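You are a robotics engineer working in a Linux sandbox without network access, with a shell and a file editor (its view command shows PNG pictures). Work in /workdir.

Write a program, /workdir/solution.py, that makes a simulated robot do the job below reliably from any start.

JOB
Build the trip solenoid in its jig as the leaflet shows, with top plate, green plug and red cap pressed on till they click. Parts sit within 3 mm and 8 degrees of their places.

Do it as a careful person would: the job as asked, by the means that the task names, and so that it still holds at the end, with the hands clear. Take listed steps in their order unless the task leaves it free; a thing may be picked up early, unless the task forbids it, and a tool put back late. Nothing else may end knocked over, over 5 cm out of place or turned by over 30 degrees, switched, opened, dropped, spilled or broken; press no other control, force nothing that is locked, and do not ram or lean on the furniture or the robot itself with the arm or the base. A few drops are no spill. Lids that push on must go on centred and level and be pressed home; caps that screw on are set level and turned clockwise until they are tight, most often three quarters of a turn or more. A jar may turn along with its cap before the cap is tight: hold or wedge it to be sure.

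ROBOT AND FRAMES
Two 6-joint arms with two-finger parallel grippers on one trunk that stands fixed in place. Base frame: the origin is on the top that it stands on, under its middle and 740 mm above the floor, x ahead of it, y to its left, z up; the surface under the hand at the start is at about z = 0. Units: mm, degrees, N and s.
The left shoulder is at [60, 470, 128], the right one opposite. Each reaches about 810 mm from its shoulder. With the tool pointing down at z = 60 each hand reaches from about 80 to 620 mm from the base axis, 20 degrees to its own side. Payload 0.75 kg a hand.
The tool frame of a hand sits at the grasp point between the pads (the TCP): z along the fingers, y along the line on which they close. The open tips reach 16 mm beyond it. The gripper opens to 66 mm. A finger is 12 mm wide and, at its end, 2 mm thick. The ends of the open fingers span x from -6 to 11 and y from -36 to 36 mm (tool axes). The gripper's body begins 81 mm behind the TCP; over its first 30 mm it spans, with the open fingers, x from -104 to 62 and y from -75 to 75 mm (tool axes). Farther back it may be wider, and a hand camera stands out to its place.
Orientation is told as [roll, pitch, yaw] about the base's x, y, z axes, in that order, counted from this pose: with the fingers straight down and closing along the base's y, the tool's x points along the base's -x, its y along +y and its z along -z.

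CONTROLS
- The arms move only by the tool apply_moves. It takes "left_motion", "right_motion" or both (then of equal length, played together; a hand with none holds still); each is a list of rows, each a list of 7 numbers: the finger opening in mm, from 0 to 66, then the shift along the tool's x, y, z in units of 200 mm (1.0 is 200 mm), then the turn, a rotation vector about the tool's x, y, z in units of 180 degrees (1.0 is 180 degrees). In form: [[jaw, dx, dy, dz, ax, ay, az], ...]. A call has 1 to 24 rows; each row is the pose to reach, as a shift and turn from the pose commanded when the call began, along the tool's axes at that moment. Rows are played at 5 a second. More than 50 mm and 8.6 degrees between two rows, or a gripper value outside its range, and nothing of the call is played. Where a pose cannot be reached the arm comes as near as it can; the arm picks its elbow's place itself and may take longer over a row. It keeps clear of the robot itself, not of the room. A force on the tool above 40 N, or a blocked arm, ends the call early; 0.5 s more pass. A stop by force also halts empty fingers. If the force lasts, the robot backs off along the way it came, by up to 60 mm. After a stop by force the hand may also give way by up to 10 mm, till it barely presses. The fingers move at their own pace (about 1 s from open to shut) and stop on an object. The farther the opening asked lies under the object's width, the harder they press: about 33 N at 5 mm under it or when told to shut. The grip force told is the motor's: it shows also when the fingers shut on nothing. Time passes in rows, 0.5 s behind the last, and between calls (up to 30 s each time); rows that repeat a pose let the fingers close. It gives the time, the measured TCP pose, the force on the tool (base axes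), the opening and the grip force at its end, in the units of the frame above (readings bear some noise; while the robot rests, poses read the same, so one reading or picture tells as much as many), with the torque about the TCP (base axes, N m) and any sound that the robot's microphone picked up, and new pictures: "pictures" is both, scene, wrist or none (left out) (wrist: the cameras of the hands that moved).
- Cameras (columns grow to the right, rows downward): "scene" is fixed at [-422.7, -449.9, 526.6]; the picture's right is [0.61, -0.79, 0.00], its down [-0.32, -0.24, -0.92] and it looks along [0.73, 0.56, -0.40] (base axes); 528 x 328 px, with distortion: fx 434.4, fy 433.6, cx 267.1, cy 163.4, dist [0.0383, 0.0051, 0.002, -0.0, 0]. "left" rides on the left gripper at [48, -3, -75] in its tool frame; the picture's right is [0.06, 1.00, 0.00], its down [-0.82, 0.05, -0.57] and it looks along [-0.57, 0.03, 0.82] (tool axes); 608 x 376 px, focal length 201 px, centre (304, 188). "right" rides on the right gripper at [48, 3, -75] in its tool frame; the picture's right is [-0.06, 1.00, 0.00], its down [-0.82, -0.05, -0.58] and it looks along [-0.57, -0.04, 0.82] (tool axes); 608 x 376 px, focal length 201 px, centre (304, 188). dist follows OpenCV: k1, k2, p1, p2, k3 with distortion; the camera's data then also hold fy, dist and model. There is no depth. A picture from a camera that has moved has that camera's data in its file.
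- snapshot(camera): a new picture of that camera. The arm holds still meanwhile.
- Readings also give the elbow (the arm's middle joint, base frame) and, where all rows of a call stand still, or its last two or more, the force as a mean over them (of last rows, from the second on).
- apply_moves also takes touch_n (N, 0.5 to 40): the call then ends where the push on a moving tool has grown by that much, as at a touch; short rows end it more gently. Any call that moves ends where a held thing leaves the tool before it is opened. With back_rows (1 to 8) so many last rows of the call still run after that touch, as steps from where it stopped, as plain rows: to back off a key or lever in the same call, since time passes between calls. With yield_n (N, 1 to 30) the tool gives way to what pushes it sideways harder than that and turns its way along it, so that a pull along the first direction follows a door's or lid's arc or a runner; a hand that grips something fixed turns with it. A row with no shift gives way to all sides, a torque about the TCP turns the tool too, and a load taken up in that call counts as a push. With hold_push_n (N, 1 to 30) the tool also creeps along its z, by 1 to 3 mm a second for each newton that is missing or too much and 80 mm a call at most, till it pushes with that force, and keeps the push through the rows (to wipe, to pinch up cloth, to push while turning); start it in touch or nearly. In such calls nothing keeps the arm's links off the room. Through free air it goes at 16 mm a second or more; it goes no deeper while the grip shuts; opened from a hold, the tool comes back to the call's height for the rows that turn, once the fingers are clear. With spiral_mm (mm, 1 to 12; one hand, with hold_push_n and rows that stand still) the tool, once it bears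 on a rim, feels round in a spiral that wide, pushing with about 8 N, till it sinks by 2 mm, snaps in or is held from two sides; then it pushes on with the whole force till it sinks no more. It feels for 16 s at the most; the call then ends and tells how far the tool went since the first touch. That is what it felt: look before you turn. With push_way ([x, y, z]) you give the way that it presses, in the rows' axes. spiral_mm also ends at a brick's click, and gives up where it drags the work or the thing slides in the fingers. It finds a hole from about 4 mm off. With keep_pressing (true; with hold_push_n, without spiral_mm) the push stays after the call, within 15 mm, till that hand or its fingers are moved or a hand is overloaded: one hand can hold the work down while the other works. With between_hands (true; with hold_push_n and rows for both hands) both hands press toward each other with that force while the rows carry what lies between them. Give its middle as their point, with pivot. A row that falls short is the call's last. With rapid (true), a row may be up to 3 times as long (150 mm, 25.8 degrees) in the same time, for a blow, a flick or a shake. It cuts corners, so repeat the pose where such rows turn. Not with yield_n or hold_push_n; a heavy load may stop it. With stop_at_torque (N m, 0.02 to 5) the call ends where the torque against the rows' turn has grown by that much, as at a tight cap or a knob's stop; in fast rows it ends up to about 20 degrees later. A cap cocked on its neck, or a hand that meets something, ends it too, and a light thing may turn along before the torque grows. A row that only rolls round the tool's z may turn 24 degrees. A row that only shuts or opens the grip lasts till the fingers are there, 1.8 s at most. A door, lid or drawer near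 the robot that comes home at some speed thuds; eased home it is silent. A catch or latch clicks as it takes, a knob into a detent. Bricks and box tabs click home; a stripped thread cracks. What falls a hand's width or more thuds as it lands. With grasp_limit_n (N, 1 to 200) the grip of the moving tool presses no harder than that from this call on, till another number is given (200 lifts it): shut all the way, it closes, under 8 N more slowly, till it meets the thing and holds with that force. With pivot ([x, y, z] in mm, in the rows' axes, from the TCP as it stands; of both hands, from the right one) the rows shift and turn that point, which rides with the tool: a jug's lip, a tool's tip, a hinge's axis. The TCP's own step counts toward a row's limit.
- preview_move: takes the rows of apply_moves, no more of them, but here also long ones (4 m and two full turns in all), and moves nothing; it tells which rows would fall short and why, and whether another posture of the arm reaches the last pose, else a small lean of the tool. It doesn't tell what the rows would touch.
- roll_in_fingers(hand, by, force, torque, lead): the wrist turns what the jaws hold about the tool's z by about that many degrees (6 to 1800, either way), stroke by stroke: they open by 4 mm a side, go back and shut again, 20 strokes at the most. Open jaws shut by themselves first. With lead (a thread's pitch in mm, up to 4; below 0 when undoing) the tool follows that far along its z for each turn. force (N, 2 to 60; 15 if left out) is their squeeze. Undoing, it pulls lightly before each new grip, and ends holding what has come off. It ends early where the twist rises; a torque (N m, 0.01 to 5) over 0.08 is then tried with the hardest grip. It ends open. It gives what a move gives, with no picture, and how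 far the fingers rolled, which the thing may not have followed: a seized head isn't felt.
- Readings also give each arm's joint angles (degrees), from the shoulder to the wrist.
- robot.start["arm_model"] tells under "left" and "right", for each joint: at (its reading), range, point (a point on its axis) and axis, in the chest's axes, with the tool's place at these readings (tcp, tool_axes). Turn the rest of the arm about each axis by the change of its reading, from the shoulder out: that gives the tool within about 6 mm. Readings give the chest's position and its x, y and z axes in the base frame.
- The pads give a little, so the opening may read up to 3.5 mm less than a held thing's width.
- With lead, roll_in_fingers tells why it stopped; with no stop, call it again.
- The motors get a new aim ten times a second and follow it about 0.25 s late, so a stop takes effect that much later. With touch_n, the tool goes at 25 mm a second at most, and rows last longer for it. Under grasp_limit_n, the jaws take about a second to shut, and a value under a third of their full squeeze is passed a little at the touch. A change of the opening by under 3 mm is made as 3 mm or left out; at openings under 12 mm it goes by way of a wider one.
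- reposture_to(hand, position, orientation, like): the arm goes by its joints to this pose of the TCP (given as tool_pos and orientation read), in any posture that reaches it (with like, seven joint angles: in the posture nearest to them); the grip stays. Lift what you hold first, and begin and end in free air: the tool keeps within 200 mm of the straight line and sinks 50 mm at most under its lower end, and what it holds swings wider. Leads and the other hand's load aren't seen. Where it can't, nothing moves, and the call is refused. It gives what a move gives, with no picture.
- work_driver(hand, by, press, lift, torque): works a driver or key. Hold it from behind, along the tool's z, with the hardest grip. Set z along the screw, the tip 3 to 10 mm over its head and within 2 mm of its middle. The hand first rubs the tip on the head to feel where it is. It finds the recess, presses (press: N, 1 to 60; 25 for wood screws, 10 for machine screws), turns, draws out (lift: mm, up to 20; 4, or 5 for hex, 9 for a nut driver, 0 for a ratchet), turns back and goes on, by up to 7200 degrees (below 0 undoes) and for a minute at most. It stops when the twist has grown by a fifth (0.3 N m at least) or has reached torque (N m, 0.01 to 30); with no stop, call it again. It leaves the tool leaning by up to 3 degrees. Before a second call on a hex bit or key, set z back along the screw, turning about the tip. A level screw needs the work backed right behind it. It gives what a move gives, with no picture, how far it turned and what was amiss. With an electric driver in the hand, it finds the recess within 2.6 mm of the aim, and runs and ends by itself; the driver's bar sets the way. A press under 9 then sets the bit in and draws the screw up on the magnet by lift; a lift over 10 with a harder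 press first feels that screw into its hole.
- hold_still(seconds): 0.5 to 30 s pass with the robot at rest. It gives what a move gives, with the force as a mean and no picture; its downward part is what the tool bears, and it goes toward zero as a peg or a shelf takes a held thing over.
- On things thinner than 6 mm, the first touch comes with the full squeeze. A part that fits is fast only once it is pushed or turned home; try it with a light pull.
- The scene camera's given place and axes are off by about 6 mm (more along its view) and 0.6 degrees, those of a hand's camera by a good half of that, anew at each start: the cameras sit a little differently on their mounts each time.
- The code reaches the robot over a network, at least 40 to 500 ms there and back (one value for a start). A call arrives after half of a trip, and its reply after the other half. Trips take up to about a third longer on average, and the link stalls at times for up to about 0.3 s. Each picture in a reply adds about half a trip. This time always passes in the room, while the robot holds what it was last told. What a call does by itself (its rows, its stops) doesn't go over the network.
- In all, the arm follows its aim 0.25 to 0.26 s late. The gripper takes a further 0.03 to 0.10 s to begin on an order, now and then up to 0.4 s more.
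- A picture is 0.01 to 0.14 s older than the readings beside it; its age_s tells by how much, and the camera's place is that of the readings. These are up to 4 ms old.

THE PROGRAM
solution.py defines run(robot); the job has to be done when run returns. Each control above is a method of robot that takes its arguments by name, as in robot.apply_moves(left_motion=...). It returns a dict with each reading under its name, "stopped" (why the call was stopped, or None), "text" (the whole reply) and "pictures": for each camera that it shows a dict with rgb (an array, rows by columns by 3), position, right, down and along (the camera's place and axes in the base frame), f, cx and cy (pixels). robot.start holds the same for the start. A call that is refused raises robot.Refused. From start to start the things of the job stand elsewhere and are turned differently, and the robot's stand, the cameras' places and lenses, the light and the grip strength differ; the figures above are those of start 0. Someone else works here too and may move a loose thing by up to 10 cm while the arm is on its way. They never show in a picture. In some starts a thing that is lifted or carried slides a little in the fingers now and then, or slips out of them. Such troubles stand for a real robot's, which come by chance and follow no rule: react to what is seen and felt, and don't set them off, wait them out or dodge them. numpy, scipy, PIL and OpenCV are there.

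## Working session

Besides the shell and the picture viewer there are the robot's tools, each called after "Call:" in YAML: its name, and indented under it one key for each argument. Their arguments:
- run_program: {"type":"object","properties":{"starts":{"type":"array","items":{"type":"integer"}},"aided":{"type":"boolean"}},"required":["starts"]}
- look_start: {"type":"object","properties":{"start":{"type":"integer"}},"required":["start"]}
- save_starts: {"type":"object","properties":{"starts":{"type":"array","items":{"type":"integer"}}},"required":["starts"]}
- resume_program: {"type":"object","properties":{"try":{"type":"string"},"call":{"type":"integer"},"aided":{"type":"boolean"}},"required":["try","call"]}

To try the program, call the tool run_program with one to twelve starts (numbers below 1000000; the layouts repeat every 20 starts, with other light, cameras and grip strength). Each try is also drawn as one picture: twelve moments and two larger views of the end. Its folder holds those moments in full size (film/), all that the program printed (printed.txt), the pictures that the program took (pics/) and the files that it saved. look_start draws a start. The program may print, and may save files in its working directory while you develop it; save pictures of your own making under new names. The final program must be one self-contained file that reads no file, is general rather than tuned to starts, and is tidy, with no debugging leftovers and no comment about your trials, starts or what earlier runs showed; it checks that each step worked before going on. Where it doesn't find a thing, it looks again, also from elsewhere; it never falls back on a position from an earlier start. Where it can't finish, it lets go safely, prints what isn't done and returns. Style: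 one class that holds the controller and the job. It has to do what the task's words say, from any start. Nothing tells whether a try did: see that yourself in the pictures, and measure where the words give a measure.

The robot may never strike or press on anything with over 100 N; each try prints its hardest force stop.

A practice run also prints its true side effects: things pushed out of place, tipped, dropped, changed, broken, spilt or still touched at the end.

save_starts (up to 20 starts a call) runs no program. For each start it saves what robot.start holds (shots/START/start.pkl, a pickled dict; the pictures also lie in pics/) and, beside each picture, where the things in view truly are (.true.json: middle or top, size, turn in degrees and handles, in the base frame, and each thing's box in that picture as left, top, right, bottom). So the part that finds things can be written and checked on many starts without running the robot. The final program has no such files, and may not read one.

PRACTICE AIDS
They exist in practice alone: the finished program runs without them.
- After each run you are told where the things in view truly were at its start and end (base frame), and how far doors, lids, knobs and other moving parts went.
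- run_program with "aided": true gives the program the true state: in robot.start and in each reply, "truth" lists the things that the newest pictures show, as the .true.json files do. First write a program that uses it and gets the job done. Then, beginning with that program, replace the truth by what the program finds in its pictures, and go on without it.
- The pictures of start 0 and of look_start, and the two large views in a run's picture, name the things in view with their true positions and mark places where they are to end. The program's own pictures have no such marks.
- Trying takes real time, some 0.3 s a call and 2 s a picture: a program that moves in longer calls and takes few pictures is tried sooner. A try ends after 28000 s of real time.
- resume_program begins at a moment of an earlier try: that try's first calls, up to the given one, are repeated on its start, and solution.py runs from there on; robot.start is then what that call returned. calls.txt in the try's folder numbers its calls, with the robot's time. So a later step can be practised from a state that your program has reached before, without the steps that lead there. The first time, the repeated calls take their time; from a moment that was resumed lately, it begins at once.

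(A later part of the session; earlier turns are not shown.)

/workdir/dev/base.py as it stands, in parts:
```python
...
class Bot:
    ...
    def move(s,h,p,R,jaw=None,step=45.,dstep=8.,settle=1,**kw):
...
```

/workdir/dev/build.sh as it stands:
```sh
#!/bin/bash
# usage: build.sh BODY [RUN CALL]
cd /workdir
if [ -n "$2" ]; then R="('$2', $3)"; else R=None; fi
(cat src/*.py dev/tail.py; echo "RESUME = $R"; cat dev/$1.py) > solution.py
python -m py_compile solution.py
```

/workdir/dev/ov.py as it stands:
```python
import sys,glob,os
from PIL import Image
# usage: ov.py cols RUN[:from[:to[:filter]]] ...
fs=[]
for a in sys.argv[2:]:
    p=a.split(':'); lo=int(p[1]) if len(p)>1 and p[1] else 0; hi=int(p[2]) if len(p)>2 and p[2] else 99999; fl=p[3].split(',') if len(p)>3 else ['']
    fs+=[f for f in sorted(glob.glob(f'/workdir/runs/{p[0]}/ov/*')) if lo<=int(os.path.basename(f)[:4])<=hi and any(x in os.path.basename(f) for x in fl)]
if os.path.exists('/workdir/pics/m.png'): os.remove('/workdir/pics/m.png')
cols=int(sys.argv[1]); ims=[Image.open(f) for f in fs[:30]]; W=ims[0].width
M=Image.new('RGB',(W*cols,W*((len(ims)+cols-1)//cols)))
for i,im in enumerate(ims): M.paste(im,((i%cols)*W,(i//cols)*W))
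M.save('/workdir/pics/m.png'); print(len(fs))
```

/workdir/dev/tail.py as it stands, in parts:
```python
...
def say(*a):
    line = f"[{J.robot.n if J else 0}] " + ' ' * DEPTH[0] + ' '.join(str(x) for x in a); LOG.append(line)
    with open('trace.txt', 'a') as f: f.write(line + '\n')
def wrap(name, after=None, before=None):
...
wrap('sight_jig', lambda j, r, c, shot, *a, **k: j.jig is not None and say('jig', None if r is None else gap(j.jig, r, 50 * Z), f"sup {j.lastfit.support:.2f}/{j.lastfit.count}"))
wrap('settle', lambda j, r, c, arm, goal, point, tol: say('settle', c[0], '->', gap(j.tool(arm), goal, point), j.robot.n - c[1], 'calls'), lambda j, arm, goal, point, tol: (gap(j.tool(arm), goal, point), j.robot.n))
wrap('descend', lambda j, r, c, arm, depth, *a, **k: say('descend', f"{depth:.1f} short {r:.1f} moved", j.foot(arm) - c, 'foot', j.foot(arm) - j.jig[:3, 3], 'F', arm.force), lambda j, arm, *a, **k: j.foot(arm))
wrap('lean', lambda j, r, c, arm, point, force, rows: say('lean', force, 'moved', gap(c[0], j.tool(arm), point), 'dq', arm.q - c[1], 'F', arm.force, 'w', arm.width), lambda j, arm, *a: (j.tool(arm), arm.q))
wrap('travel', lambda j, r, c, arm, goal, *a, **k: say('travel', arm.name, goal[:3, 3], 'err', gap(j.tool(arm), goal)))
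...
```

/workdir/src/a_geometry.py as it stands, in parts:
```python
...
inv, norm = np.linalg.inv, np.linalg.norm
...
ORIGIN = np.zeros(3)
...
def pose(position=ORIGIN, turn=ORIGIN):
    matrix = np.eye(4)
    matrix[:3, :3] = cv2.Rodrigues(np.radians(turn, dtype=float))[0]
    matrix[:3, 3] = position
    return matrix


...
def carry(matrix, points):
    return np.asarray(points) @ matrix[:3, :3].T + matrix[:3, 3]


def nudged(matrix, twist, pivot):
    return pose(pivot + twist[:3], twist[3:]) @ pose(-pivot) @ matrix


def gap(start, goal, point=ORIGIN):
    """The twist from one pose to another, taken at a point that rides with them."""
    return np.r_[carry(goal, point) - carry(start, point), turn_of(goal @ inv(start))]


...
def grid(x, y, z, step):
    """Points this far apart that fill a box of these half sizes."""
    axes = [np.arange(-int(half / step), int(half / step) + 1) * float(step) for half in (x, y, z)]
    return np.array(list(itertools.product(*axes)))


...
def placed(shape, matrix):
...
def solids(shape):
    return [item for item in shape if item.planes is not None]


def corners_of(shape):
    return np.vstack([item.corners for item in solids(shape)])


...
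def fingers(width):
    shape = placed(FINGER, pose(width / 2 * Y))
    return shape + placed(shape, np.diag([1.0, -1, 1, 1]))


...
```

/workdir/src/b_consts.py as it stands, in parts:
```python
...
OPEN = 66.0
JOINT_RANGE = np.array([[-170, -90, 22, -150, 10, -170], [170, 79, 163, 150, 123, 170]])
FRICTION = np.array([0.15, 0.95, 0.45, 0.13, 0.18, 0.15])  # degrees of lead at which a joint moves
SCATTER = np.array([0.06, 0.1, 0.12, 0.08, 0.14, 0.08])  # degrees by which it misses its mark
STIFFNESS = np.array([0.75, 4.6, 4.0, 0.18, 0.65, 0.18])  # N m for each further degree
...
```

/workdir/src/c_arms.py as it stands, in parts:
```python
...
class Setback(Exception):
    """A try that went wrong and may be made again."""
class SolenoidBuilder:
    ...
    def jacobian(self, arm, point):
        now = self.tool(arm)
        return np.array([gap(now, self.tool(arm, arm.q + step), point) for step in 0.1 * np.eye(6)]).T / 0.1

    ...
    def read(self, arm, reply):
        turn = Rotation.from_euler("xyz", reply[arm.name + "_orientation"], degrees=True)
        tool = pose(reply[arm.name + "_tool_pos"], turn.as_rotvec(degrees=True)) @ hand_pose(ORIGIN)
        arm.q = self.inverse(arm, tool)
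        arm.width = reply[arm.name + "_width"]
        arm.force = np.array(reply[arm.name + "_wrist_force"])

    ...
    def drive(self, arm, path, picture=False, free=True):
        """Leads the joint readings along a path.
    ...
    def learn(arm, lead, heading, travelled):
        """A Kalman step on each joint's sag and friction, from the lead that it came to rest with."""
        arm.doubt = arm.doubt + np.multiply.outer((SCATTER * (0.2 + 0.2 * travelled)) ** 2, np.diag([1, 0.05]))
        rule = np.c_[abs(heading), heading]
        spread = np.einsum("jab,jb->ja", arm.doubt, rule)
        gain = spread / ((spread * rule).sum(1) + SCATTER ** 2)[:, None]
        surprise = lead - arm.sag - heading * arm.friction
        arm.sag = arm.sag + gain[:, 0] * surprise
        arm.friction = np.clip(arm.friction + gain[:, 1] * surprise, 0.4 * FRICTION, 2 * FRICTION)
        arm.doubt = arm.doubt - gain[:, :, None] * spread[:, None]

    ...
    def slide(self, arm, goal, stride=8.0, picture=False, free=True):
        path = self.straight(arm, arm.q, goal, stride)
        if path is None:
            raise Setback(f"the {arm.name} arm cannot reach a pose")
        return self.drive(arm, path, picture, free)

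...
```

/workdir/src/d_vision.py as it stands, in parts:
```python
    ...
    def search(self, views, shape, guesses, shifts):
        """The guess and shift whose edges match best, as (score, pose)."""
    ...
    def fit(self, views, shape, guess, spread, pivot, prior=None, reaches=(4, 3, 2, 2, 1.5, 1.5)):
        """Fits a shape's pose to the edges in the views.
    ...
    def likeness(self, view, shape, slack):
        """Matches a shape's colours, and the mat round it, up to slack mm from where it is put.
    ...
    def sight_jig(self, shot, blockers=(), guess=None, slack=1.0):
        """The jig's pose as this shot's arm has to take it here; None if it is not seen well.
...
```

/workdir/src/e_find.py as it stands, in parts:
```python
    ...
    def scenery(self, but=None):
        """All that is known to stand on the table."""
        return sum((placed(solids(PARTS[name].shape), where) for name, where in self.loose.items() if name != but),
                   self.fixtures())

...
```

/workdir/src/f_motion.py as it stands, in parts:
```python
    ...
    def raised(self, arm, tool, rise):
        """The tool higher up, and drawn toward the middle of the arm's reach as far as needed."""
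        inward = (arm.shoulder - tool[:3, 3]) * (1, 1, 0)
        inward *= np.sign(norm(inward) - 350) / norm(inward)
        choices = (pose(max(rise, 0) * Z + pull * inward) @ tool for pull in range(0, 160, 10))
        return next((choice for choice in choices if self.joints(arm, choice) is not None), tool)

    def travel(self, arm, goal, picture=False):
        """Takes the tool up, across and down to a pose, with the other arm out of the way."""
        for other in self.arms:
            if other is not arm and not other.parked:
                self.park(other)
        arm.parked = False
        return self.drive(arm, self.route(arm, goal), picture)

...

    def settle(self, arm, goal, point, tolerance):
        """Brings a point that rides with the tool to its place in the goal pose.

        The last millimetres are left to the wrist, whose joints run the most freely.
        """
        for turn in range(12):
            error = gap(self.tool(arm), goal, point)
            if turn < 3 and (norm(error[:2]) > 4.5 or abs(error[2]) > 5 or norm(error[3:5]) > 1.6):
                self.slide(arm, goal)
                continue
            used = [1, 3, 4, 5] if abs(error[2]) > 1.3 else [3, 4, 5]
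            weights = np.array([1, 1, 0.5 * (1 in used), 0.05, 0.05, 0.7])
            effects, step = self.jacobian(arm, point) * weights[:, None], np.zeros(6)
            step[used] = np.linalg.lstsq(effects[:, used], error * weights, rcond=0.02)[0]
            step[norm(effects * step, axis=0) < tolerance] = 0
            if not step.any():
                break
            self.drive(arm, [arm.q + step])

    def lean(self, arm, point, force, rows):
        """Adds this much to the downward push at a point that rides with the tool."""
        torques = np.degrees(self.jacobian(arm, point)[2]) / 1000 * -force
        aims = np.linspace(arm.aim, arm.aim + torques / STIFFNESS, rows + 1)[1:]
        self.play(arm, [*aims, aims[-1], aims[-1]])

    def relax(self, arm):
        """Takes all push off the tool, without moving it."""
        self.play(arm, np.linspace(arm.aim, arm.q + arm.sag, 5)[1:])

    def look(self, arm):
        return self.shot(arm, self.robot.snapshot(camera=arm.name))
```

```bash
cd /workdir
python - <<'EOF'
p='src/b_consts.py'; s=open(p).read()
s=s.replace("FRICTION = np.array([0.15, 0.95, 0.45, 0.13, 0.18, 0.15])","FRICTION = np.array([0.1, 1.1, 0.27, 0.08, 0.1, 0.12])").replace("SCATTER = np.array([0.06, 0.1, 0.12, 0.08, 0.14, 0.08])","SCATTER = np.array([0.06, 0.14, 0.14, 0.09, 0.17, 0.08])")
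open(p,'w').write(s)
p='src/c_arms.py'; s=open(p).read()
s=s.replace("(SCATTER * (0.2 + 0.2 * travelled)) ** 2","(SCATTER * (0.15 + 0.15 * travelled)) ** 2")
s=s.replace("rule = np.c_[abs(heading), heading]","rule = np.c_[np.maximum(abs(heading), FRICTION < 2 * SCATTER), heading]")
open(p,'w').write(s)
p='src/f_motion.py'; s=open(p).read()
a=s.index("    def settle("); b=s.index("    def lean(")
s=s[:a]+'''    def steer(self, arm, goal, point, level=False):
        """Joint readings that bring a point on the tool to its place in a goal pose close by.

        This is left to the wrist, whose joints run the most freely, and the height to the shoulder.
        """
        used, weights = [3, 4, 5] if level else [1, 3, 4, 5], np.array([1, 1, not level, 0.05, 0.05, 0.7])
        q = arm.q.copy()
        q[used] += np.linalg.lstsq(self.jacobian(arm, point)[:, used] * weights[:, None],
                                   gap(self.tool(arm), goal, point) * weights, rcond=0.02)[0]
        return q

    def settle(self, arm, goal, point, tolerance):
        """Brings a point that rides with the tool to its place in the goal pose."""
        for turn in range(5):
            error = gap(self.tool(arm), goal, point)
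            if turn < 2 and (norm(error[:2]) > 4 or abs(error[2]) > 5 or norm(error[3:5]) > 1.4):
                self.slide(arm, goal)
            elif norm(error[:2]) > tolerance or abs(error[2]) > 1.5 or abs(error[5]) > 0.6:
                self.drive(arm, [self.steer(arm, goal, point, level=abs(error[2]) < 1.5)])
            else:
                break

'''+s[b:]
open(p,'w').write(s)
EOF
cat > src/h_handle.py <<'EOF'

    # ---------------------------------------------------------------------- handling parts

    def track(self, part, shots, guess, slack):
        """Fits a loose part near where it is thought to be; None if it is not there."""
        blockers = self.scenery(but=part.name)
        views = [self.view(shot, blockers) for shot in shots]
        score, shift, _ = self.likeness(views[-1], placed(solids(part.shape), guess), slack)
        guess = pose(shift) @ guess
        middle = carry(guess, corners_of(part.shape).mean(0))
        plain = part.turns == 0 and abs(guess[2, 2]) > 0.99
        turns = [0] if plain else np.linspace(-1.2, 1.2, 9) * slack
        _, guess = self.search(views[-1:], part.shape, [nudged(guess, np.r_[ORIGIN, turn * Z], middle) for turn in turns],
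                               grid(3, 3, 0, 0.5))
        found = self.fit(views, part.shape, guess, (4, 4, 1.5, 0.15, 0.15, 0.01 if plain else 4), middle)
        found.score = score
        return found if found.support > 0.25 and score > 0.4 else None

    def pick(self, part, move):
        """Takes a loose part with the planned grip and lifts it."""
        arm, grip, where = move.arm, move.grip, move.start
        arm.jaw = min(OPEN, grip.width + 14)
        top = carry(where, corners_of(part.shape))[:, 2].max()
        clear = top - carry(where @ grip.tool, 16 * Z)[2]
        shots = [self.travel(arm, self.raised(arm, where @ grip.tool, clear + 18), picture=True)]
        for slack in (12, 4):
            found = self.track(part, shots, where, slack)
            if found is None:
                raise Setback(f"the {part.name} is not where it was")
            self.loose[part.name] = where = found.pose
            if slack == 12:
                self.slide(arm, self.raised(arm, where @ grip.tool, clear + 5))
                shots.append(self.slide(arm, where @ grip.tool, picture=True))
        self.settle(arm, where @ grip.tool, 12 * Z, 0.7)
        held = inv(self.tool(arm)) @ where
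        self.grip(arm, max(grip.width - 9, 0))
        held = pose(-carry(held @ grip.tool, 12 * Z)[1] * Y) @ held
        arm.held = Record(part=part, pose=held, taken=held, width=grip.width)
        del self.loose[part.name]
        self.check_hold(arm, self.slide(arm, self.raised(arm, self.tool(arm), 35), picture=True))

    def check_hold(self, arm, shot):
        """Measures anew how the part lies between the fingers."""
        held = arm.held
        if not -4.5 < arm.width - held.width < 2.5:
            raise Setback(f"the {held.part.name} is not in the hand")
        view = self.view(shot, placed(self.scenery(), inv(self.tool(arm))), np.eye(4))
        shape, pads = held.part.shape, np.array([2.0, 0, 12])
        found = self.fit([view], shape, held.pose, (0.7, 0.3, 0.15, 0.1, 0.1, 1), pads, held.taken)
        held.pose = found.pose

    def holding(self, arm, goal):
        """The tool pose that brings the held part to this pose, or to one that is as good."""
        tool = goal @ inv(arm.held.pose)
        return tool

    def foot(self, arm):
        return carry(self.tool(arm), arm.held.pose[:3, 3])

    def descend(self, arm, over, goal):
        """Lowers the held part along the line between two tool poses; tells how far it stays above the last."""
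        point = arm.held.pose[:3, 3]
        depth = gap(goal, over)[2]
        if depth < 10:
            path = np.linspace(self.steer(arm, over, point), self.steer(arm, goal, point), 6)
            path[:, 1] = np.maximum(path[:, 1], arm.q[1])
            self.drive(arm, [path[0], *path], free=False)
        else:
            self.slide(arm, goal, stride=3, free=False)
        if gap(goal, self.tool(arm), point)[2] > 0.8:
            self.lean(arm, point, 2, 2)
        return gap(goal, self.tool(arm), point)[2]

    def let_go(self, arm, play):
        """Opens the fingers a little and draws them up."""
        self.relax(arm)
        self.grip(arm, min(OPEN, arm.held.width + play))
        arm.held = None
        return self.slide(arm, self.raised(arm, self.tool(arm), 40), picture=True, free=False)

    def set_down(self, part, move):
        arm = move.arm
        self.check_hold(arm, self.travel(arm, self.holding(arm, pose(14 * Z) @ move.goal), picture=True))
        self.slide(arm, self.holding(arm, pose(5 * Z) @ move.goal))
        for _ in range(4):
            if self.descend(arm, self.tool(arm), pose(-6 * Z) @ self.tool(arm)) > 1.5:
                break
        where = self.tool(arm) @ arm.held.pose
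        self.loose[part.name] = pose((where - move.goal)[:3, 3] * (1, 1, 0)) @ move.goal
        found = self.track(part, [self.let_go(arm, 14)], self.loose[part.name], 6)
        if found is None:
            raise Setback(f"the {part.name} did not stay where it was put")

    def sight_seat(self, arm, shot, jig):
        """The jig's pose as it shows past the held part."""
        seen = self.sight_jig(shot, placed(arm.held.part.shape, self.tool(arm) @ arm.held.pose), jig)
        if seen is None:
            raise Setback("the jig is not seen well")
        return seen

    def insert(self, part, move):
        arm, jig, seat = move.arm, self.jig, inv(self.jig) @ move.goal

        def at(height):
            return self.holding(arm, jig @ pose((height - seat[2, 3]) * Z) @ seat)

        shot = self.travel(arm, at(max(part.gates[0] + 9, 80)), picture=True)
        self.check_hold(arm, shot)
        jig = self.sight_seat(arm, shot, jig)
        for gate, below in zip(part.gates, [gate + 4 for gate in part.gates[1:]] + [seat[2, 3] - 1]):
            self.settle(arm, at(gate + 4), arm.held.pose[:3, 3], 1.5)
            for attempt in range(8):
                if attempt % 3 == 0:
                    shot = self.look(arm)
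                    jig = self.sight_seat(arm, shot, jig)
                self.settle(arm, at(gate + 3), arm.held.pose[:3, 3], 0.6)
                if self.descend(arm, at(gate + 3), at(gate - 4.5)) < 2.5:
                    break
                self.drive(arm, [self.steer(arm, at(gate + 3), arm.held.pose[:3, 3])], free=False)
            else:
                raise Setback(f"the {part.name} does not go in")
            if below < gate - 5:
                self.descend(arm, at(gate - 4.5), at(below))
        if part.clicks:
            self.clicked = False
            for force in (10, 8, 6, 5):
                self.lean(arm, arm.held.pose[:3, 3], force, 3)
                if self.clicked:
                    break
        self.let_go(arm, 8)
        self.seated[part.name] = part.seat
EOF
python - <<'EOF'
p='/workdir/dev/tail.py'; s=open(p).read()
a=s.index("wrap('descend'"); b=s.index("wrap('lean'")
s=s[:a]+'''wrap('descend', lambda j, r, c, arm, over, goal: say('descend', f"{gap(goal, over)[2]:.1f} short {r:.1f} xy", gap(goal, j.tool(arm), arm.held.pose[:3, 3])[[0, 1, 3, 4, 5]], 'foot', j.foot(arm) - j.jig[:3, 3], 'F', arm.force))
'''+s[b:]
s=s.replace("say('settle', c[0], '->', gap(j.tool(arm), goal, point), j.robot.n - c[1], 'calls')","j.robot.n > c[1] and say('settle', c[0][:3], '->', gap(j.tool(arm), goal, point), j.robot.n - c[1], 'calls')")
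open(p,'w').write(s)
EOF
dev/build.sh body1
```

```text
(no output)
```

Call:
run_program:
  starts: [10,6,18]
  aided: true

```text
start 10: the program ran to its end; ended at 82 s after 23 calls; force stops 0; side effects: none; picture: runs/017_start10/film.png
truly, at the start (base frame, mm): iron core middle [394.0, 145.0, 16.0], turned 83.0 degrees; return spring middle [299.0, 371.0, 8.0], turned 137.0 degrees; solenoid coil middle [133.0, 211.0, 24.0], turned 111.0 degrees; solenoid plunger middle [294.0, 251.0, 24.0], turned 31.0 degrees; top plate middle [155.0, 38.0, 8.0], turned 106.0 degrees; terminal plug middle [166.0, 117.0, 7.0], turned -2.0 degrees; striker cap middle [274.0, -228.0, 9.0], turned 133.0 degrees; solenoid yoke middle [292.0, 100.0, 41.0], turned -90.0 degrees; leaflet middle [540.0, 65.0, 133.0], turned -94.0 degrees
truly, at the end (base frame, mm): iron core middle [390.0, 198.0, 16.0], turned 85.0 degrees; return spring middle [299.0, 371.0, 8.0], turned 137.0 degrees; solenoid coil middle [133.0, 211.0, 24.0], turned 111.0 degrees; solenoid plunger middle [294.0, 251.0, 24.0], turned 31.0 degrees; top plate middle [155.0, 38.0, 8.0], turned 106.0 degrees; terminal plug middle [166.0, 117.0, 7.0], turned -2.0 degrees; striker cap middle [274.0, -228.0, 9.0], turned 133.0 degrees; solenoid yoke middle [292.0, 100.0, 41.0], turned -90.0 degrees; leaflet middle [540.0, 65.0, 133.0], turned -94.0 degrees
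Traceback (most recent call last):
  File "solution.py", line 1243, in run
    try: body(j)
         ~~~~^^^
  File "solution.py", line 1252, in body
    if part.name not in j.seated: j.install(part)
                                  ~~~~~~~~~^^^^^^
  File "solution.py", line 1195, in g
    try: r = f(self, *a, **k)
             ~^^^^^^^^^^^^^^^
  File "solution.py", line 1166, in install
    self.pick(part, move)
    ~~~~~~~~~^^^^^^^^^^^^
  File "solution.py", line 1030, in pick
    raise Setback(f"the {part.name} is not where it was")
<run_path>.Setback: the core is not where it was

calls 23 t 81.6 cpu 9 seated []

start 6: the program ran to its end; ended at 102 s after 32 calls; force stops 0; side effects: sol core is still touched; picture: runs/017_start6/film.png
truly, at the start (base frame, mm): iron core middle [348.0, -21.0, 16.0], turned 105.0 degrees; return spring middle [146.0, 73.0, 8.0], turned -129.0 degrees; solenoid coil middle [201.0, 176.0, 24.0], turned 112.0 degrees; solenoid plunger middle [313.0, 231.0, 24.0], turned -156.0 degrees; top plate middle [216.0, -147.0, 8.0], turned 154.0 degrees; terminal plug middle [253.0, -62.0, 7.0], turned 168.0 degrees; striker cap middle [200.0, -10.0, 9.0], turned -29.0 degrees; solenoid yoke middle [292.0, 50.0, 41.0], turned -90.0 degrees; leaflet middle [550.0, -17.0, 133.0], turned -90.0 degrees
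truly, at the end (base frame, mm): iron core middle [346.0, -22.0, 45.0], turned 104.0 degrees; return spring middle [146.0, 73.0, 8.0], turned -129.0 degrees; solenoid coil middle [201.0, 176.0, 24.0], turned 112.0 degrees; solenoid plunger middle [313.0, 231.0, 24.0], turned -156.0 degrees; top plate middle [216.0, -147.0, 8.0], turned 154.0 degrees; terminal plug middle [253.0, -62.0, 7.0], turned 168.0 degrees; striker cap middle [200.0, -10.0, 9.0], turned -29.0 degrees; solenoid yoke middle [292.0, 50.0, 41.0], turned -90.0 degrees; leaflet middle [550.0, -17.0, 133.0], turned -90.0 degrees
 install
    return self.insert(part, move)
           ~~~~~~~~~~~^^^^^^^^^^^^
  File "solution.py", line 1108, in insert
    shot = self.travel(arm, at(max(part.gates[0] + 9, 80)), picture=True)
  File "solution.py", line 1195, in g
    try: r = f(self, *a, **k)
             ~^^^^^^^^^^^^^^^
  File "solution.py", line 845, in travel
    return self.drive(arm, self.route(arm, goal), picture)
                           ~~~~~~~~~~^^^^^^^^^^^
  File "solution.py", line 857, in route
    raise Setback(f"the {arm.name} arm cannot reach a pose")
<run_path>.Setback: the right arm cannot reach a pose

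calls 32 t 101.5 cpu 9 seated []

start 18: the program ran to its end; ended at 274 s after 110 calls; force stops 0; side effects: none; picture: runs/017_start18/film.png
truly, at the start (base frame, mm): iron core middle [238.0, -14.0, 16.0], turned 37.0 degrees; return spring middle [328.0, 173.0, 8.0], turned -121.0 degrees; solenoid coil middle [266.0, 147.0, 24.0], turned 121.0 degrees; solenoid plunger middle [285.0, -135.0, 24.0], turned 27.0 degrees; top plate middle [397.0, -65.0, 8.0], turned -32.0 degrees; terminal plug middle [189.0, 98.0, 7.0], turned 60.0 degrees; striker cap middle [280.0, -75.0, 9.0], turned 97.0 degrees; solenoid yoke middle [342.0, 50.0, 41.0], turned -90.0 degrees; leaflet middle [588.0, 15.0, 133.0], turned -82.0 degrees
truly, at the end (base frame, mm): solenoid coil middle [342.0, 50.0, 40.0], turned -90.0 degrees; solenoid plunger middle [192.0, -1.0, 24.0], turned 48.0 degrees; top plate middle [397.0, -65.0, 8.0], turned -32.0 degrees; terminal plug middle [189.0, 98.0, 7.0], turned 60.0 degrees; striker cap middle [280.0, -75.0, 9.0], turned 97.0 degrees; solenoid yoke middle [342.0, 50.0, 41.0], turned -90.0 degrees; leaflet middle [588.0, 15.0, 133.0], turned -82.0 degrees
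^^^^^^^^^^^^^^^^^^^^^^^^^^^^^^^^^^^^^^^^^^^^^^^^^^^^
  File "solution.py", line 469, in slide
    return self.drive(arm, path, picture, free)
           ~~~~~~~~~~^^^^^^^^^^^^^^^^^^^^^^^^^^
  File "solution.py", line 433, in drive
    reply = self.play(arm, aims + [last] * int(abs(heading[1])) + [rest] * (3 if picture else 2), picture)
  File "solution.py", line 413, in play
    raise Setback(f"the {arm.name} arm was stopped: {reply['stopped']}")
<run_path>.Setback: the left arm was stopped: stopped in row 7 (left hand): the held thing left the tool; the commanded pose is now the measured one

calls 110 t 274.3 cpu 13 seated ['core', 'spring', 'coil']
```

```bash
cd /workdir && sed -n '/STATE core/,/Traceback/p' runs/017_start18/trace.txt | cut -c1-210; sed -n '/STATE core/,/Traceback/p' runs/017_start6/trace.txt| cut -c1-200;  python dev/ov.py 6 017_start18:23
```

```text
[22] STATE core 22 t 71.5
[22]  PLAN core left seats cost 4.0 tilt 0
[23]  travel left [235.98 -16.61  64.5 ] err [ 1.27 -0.36  5.85 -1.1   0.58  0.4 ]
[23]  track core [236.45 -16.15   0.28] moved [ 0.86 -0.99  0.28 -0.04 -0.02 -0.  ] score 0.93 sup 0.83/173 truth@23 [238.0, -14.0, 16.0] z[0.0, 31.0] tilt0 yaw37.0
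[25]  track core [236.55 -16.27  -0.05] moved [ 0.1  -0.12 -0.33 -0.11 -0.04  0.  ] score 0.95 sup 0.85/344 truth@25 [238.0, -14.0, 16.0] z[0.0, 31.0] tilt0 yaw37.0
[27]  hold w14.6 [ 1.33  0.04 30.2 ] axis [0.11 0.24] d [-0.2   0.1   0.01  0.   -0.02 -0.02] sup 0.85/132
[28]  travel left [347.88  48.14 110.2 ] err [ 0.43  0.5   0.65  0.08 -0.28 -0.15]
[28]  hold w14.6 [ 1.34 -0.   30.19] axis [0.11 0.23] d [ 0.01 -0.04 -0.01 -0.    0.    0.  ] sup 0.83/134
[28]  jig [-0.6  -1.1   1.32 -0.1  -0.25  0.47] sup 0.76/990
[30]  settle [  0.16  -0.62 -58.03] -> [ 0.28  0.33 -0.84  0.06  0.01 -0.02] 2 calls
[31]  jig [-0.87 -0.41  1.18 -0.2  -0.31  0.42] sup 0.61/754
[34]  settle [ 0.05  0.97 -1.98] -> [-0.01  0.47  0.9  -0.22 -0.15  0.12] 3 calls
[36]   lean 2 moved [-0.54 -0.18 -0.27 -0.1   0.1   0.01] dq [ 0.   -0.04  0.12 -0.14 -0.11  0.03] F [ 4.3 -7.1 -1.4] w 14.6
[36]  descend 7.5 short 1.3 xy [ 0.25 -0.62  0.23  0.13 -0.06] foot [-0.41 -1.15 14.  ] F [ 4.3 -7.1 -1.4]
[39]  let_go core truth@39 [350.0, 50.0, 27.0] z[11.0, 42.0] tilt0 yaw23.0
[39] STATE spring 39 t 115.9
[39]  PLAN spring left seats cost 2.1 tilt 0
[40]  travel left [326.57 170.95  49.7 ] err [ 0.76 -0.51 -0.3   0.21  0.04 -0.07]
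[40]  track spring [324.68 172.57  -1.47] moved [-0.44  1.23 -1.47 -0.   -0.01 -0.  ] score 0.79 sup 0.63/97 truth@40 [328.0, 173.0, 8.0] z[0.0, 16.0] tilt0 yaw-121.0
[42]  track spring [328.11 173.24  -2.92] moved [ 3.43  0.67 -1.45 -0.   -0.01  0.  ] score 0.82 sup 0.50/194 truth@42 [328.0, 173.0, 8.0] z[0.0, 16.0] tilt0 yaw-121.0
[43]  settle [ 3.05  1.76 -2.84] -> [-0.16 -0.27 -0.73 -0.55  1.07 -0.16] 1 calls
[45]  hold w12.4 [ 2.68  0.07 22.93] axis [-0.9   0.81] d [ 0.93  0.21  0.03 -0.    0.01 -0.01] sup 0.75/73
[46]  travel left [347.64  47.21 102.97] err [ 0.49  0.05  1.54 -0.31 -0.21  0.12]
[46]  hold w12.4 [ 2.85  0.02 22.93] axis [-0.89  0.81] d [ 0.18 -0.05 -0.01  0.   -0.   -0.  ] sup 0.73/74
[46]  jig [-0.71 -1.08  0.87 -0.12 -0.23  0.45] sup 0.73/1148
[47]  settle [ -0.08  -1.34 -30.6 ] -> [-0.73 -0.12  0.73 -0.12  0.03  0.02] 1 calls
[48]  jig [-0.82 -0.72  1.31 -0.28 -0.26  0.52] sup 0.69/944
[50]  settle [-0.84  0.23  0.16] -> [ 0.51 -0.25  0.49 -0.37 -0.31  0.1 ] 2 calls
[52]   lean 2 moved [ 0.36 -0.52  0.08 -0.1  -0.1   0.01] dq [-0.01  0.02 -0.04  0.03 -0.11 -0.03] F [ 3.3 -5.8  2.2] w 12.4
[52]  descend 7.5 short 2.2 xy [ 1.03 -0.35  0.37  0.09 -0.15] foot [ 0.26 -1.12 41.98] F [ 3.3 -5.8  2.2]
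[54]   lean 2 moved [ 0.1 -0.1  0.2 -0.   0.  -0. ] dq [ 0.    0.02 -0.07 -0.    0.05  0.01] F [ 2.  -1.4  0. ] w 12.4
[54]  descend 3.5 short 2.2 xy [-0.   -0.42  0.49  0.4   0.17] foot [-0.75 -1.21 38.47] F [ 2.  -1.4  0. ]
[57]  let_go spring truth@57 [350.0, 50.0, 44.0] z[36.0, 52.0] tilt0 yaw156.0
[57] STATE coil 57 t 155.2
[57]  PLAN coil left seats cost 2.5 tilt 0
[58]  travel left [255.96 142.91  82.1 ] err [-0.24  0.22 -0.96  0.27  0.31 -0.37]
[58]  track coil [254.88 141.26   0.74] moved [-0.34 -2.95  0.69 -0.14 -0.04  1.04] score 0.88 sup 0.84/381 truth@58 [266.0, 147.0, 24.0] z[0.0, 48.0] tilt0 yaw121.0
[60]  track coil [255.02 141.32   0.65] moved [ 0.14  0.05 -0.09 -0.16 -0.1   0.01] score 0.89 sup 0.84/748 truth@60 [266.0, 147.0, 24.0] z[0.0, 48.0] tilt0 yaw121.0
[62]  hold w38.4 [ 1.23  0.06 44.49] axis [ 0.14 -0.08] d [-0.09  0.02 -0.03 -0.01 -0.06 -0.03] sup 0.92/349
[64]  travel left [348.03  50.86 126.48] err [ 0.26 -0.2   6.23 -0.61 -0.42 -0.15]
[64]  hold w38.4 [ 1.26  0.08 44.47] axis [ 0.09 -0.1 ] d [ 0.04  0.02 -0.01 -0.02  0.04 -0.09] sup 0.87/351
[64]  jig [-0.83  0.41  1.26 -0.38 -0.13  0.37] sup 0.73/731
[65]  settle [-0.28 -0.05  2.49] -> [ 0.39 -0.01  1.13 -0.94 -0.78  0.15] 1 calls
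[66]  jig [-0.85  0.37  1.17 -0.45 -0.08  0.41] sup 0.75/736
[68]   lean 2 moved [ 0.08  0.02 -0.53  0.   -0.1   0.01] dq [-0.03 -0.03  0.16  0.08 -0.18 -0.05] F [  6.9 -10.9   0.9] w 38.4
[68]  descend 7.5 short 3.3 xy [ 0.25 -0.52  1.11  0.73 -0.16] foot [-0.63 -0.01 72.94] F [  6.9 -10.9   0.9]
[71]  settle [-0.06 -0.64  0.51] -> [-0.39  0.39  0.17 -0.83 -0.54 -0.03] 2 calls
[73]   lean 2 moved [ 0.09  0.38  0.29  0.1   0.   -0.01] dq [ 0.01  0.01 -0.08  0.06  0.15  0.01] F [-4.4  6.9 -6.4] w 38.4
[73]  descend 7.5 short 3.0 xy [-0.22 -0.07  1.22  0.94  0.03] foot [-1.1   0.45 72.68] F [-4.4  6.9 -6.4]
[77]  settle [ 0.45 -0.74  1.71] -> [ 0.18 -0.04 -1.07 -0.12  0.19  0.26] 3 calls
[79]   lean 2 moved [-0.08  0.18  0.13 -0.01  0.1  -0.  ] dq [ 0.04  0.   -0.03 -0.09  0.08  0.06] F [ 1.  -2.2 -3. ] w 38.4
[79]  descend 7.5 short 1.1 xy [0.33 0.01 0.54 0.12 0.07] foot [-0.55  0.52 70.8 ] F [ 1.  -2.2 -3. ]
[80]  descend 12.5 short 0.4 xy [ 0.03  0.37 -0.06 -0.03 -0.07] foot [-0.83  0.78 57.54] F [ 1.  -1.5 -2.2]
[81]  jig [-0.71  0.69  1.42 -0.31 -0.09  0.33] sup 0.72/652
[82]  descend 7.5 short -0.0 xy [-0.29  0.36  0.4   0.37  0.03] foot [-1.    1.03 48.91] F [ 0.5 -1.2 -4.9]
[83]  descend 7.5 short -0.1 xy [ 0.23 -0.47  0.7   0.57 -0.03] foot [-0.47  0.17 41.37] F [-0.6  1.5 -5.2]
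[84]  jig [-0.89  0.5   1.57 -0.12 -0.14  0.33] sup 0.73/652
[85]  descend 7.5 short 0.0 xy [ 0.25 -0.26  1.    1.11  0.01] foot [-0.6   0.2  33.09] F [-0.4  0.6 -5.5]
[86]  descend 16.5 short 0.7 xy [ 0.88 -0.06 -0.13 -0.06  0.17] foot [ 0.07  0.36 17.3 ] F [-0.1 -0.3 -0.5]
[89]  let_go coil truth@89 [342.0, 50.0, 40.0] z[16.0, 64.0] tilt0 yaw-90.0
[89] STATE plunger 89 t 219.7
[89]  PLAN plunger right [190.   0.   0.] cost 6.5 tilt 0
[91]  travel right [ 283.51 -134.86   82.  ] err [ 1.28 -0.76  3.96  0.92  0.04 -0.3 ]
[91]  track plunger [ 283.25 -133.44   -1.72] moved [ 0.49  2.72 -1.72 -0.   -0.01  0.  ] score 0.72 sup 0.56/129 truth@91 [285.0, -135.0, 24.0] z[0.0, 48.0] tilt0 yaw27.0
[93]  track plunger [ 283.54 -133.64   -1.03] moved [ 0.3  -0.2   0.69 -0.03  0.02 -0.  ] score 0.78 sup 0.41/262 truth@93 [285.0, -135.0, 24.0] z[0.0, 48.0] tilt0 yaw27.0
[94]  settle [ 1.   -0.55  0.71] -> [-0.22  0.17  0.31  0.28  0.4  -0.06] 1 calls
[96]  hold w8.8 [ 0.93  0.22 47.86] axis [ 0.03 -0.49] d [-0.51 -0.09 -0.03  0.    0.01 -0.  ] sup 0.60/95
[97]  travel right [190.07   0.97  61.86] err [ 0.11 -0.2   0.6   0.13  0.12 -0.08]
[97]  hold w8.8 [ 0.69  0.29 47.87] axis [ 0.05 -0.51] d [-0.24  0.07  0.01 -0.01 -0.01  0.01] sup 0.58/96
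[100]   lean 2 moved [ 0.56  2.11  0.13  0.39 -0.1  -0.02] dq [ 0.    0.08 -0.16  0.   -0.31  0.03] F [1.  6.1 1.2] w 8.8
[100]  descend 6.0 short 2.4 xy [ 0.36  1.98  0.19 -0.06 -0.05] foot [-156.4   -48.04    0.42] F [1.  6.1 1.2]
[103]  let_go plunger truth@103 [192.0, -2.0, 24.0] z[0.0, 48.0] tilt0 yaw42.0
[103]  track plunger [191.67   0.91  -1.14] moved [ 0.03 -0.58 -1.14  0.01  0.01  0.  ] score 0.73 sup 0.52/130 truth@103 [192.0, -2.0, 24.0] z[0.0, 48.0] tilt0 yaw42.0
[103]  PLAN plunger left seats cost 1.5 tilt 0
[105]  travel left [192.02   0.04  82.  ] err [-0.26 -0.58  7.31 -1.42  0.49  0.07]
[105]  track plunger [190.48  -5.25  -0.64] moved [-1.15 -6.74 -0.64  0.   -0.02 -0.  ] score 0.70 sup 0.71/129 truth@105 [192.0, -2.0, 24.0] z[0.0, 48.0] tilt0 yaw42.0
[107]  track plunger [190.47  -4.7    0.02] moved [-0.01  0.55  0.66  0.03 -0.04  0.  ] score 0.77 sup 0.76/257 truth@107 [192.0, -2.0, 24.0] z[0.0, 48.0] tilt0 yaw42.0
[108]  settle [0.48 0.86 0.73] -> [ 0.18 -0.01  0.88 -0.13 -0.05 -0.19] 1 calls
[110]     TEXT stopped in row 7 (left hand): the held thing left the tool; the commanded pose is now the measured one
[110] install SETBACK the left arm was stopped: stopped in row 7 (left hand): the held thing left the tool; the commanded pose is now the measured one
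[110] Traceback (most recent call last):
[22] STATE core 22 t 73.7
[22]  PLAN core right seats cost 5.0 tilt 0
[23]  travel right [345.4  -22.44  64.5 ] err [ 4.21 -2.63  3.36  0.81  0.07 -0.57]
[23]  track core [343.52 -21.65   1.33] moved [-2.27  2.24  1.33  0.04 -0.01 -0.  ] score 0.89 sup 0.82/174 truth@23 [348.0, -21.0, 16.0] z[0.0, 31.0] tilt0 yaw105.0
[25]  track core [343.46 -21.57   1.45] moved [-0.07  0.08  0.13  0.11  0.01  0.  ] score 0.88 sup 0.81/345 truth@25 [348.0, -21.0, 16.0] z[0.0, 31.0] tilt0 yaw105.0
[30]  settle [-1.26  1.23  1.76] -> [ 0.16  0.01  1.24  0.17 -0.21 -0.08] 5 calls
[32]  hold w14.8 [ 1.14 -0.11 28.  ] axis [0.14 0.24] d [-0.36 -0.04  0.03 -0.01 -0.03 -0.01] sup 0.83/134
[32]  travel SETBACK the right arm cannot reach a pose
[32] install SETBACK the right arm cannot reach a pose
[32] Traceback (most recent call last):
27
```

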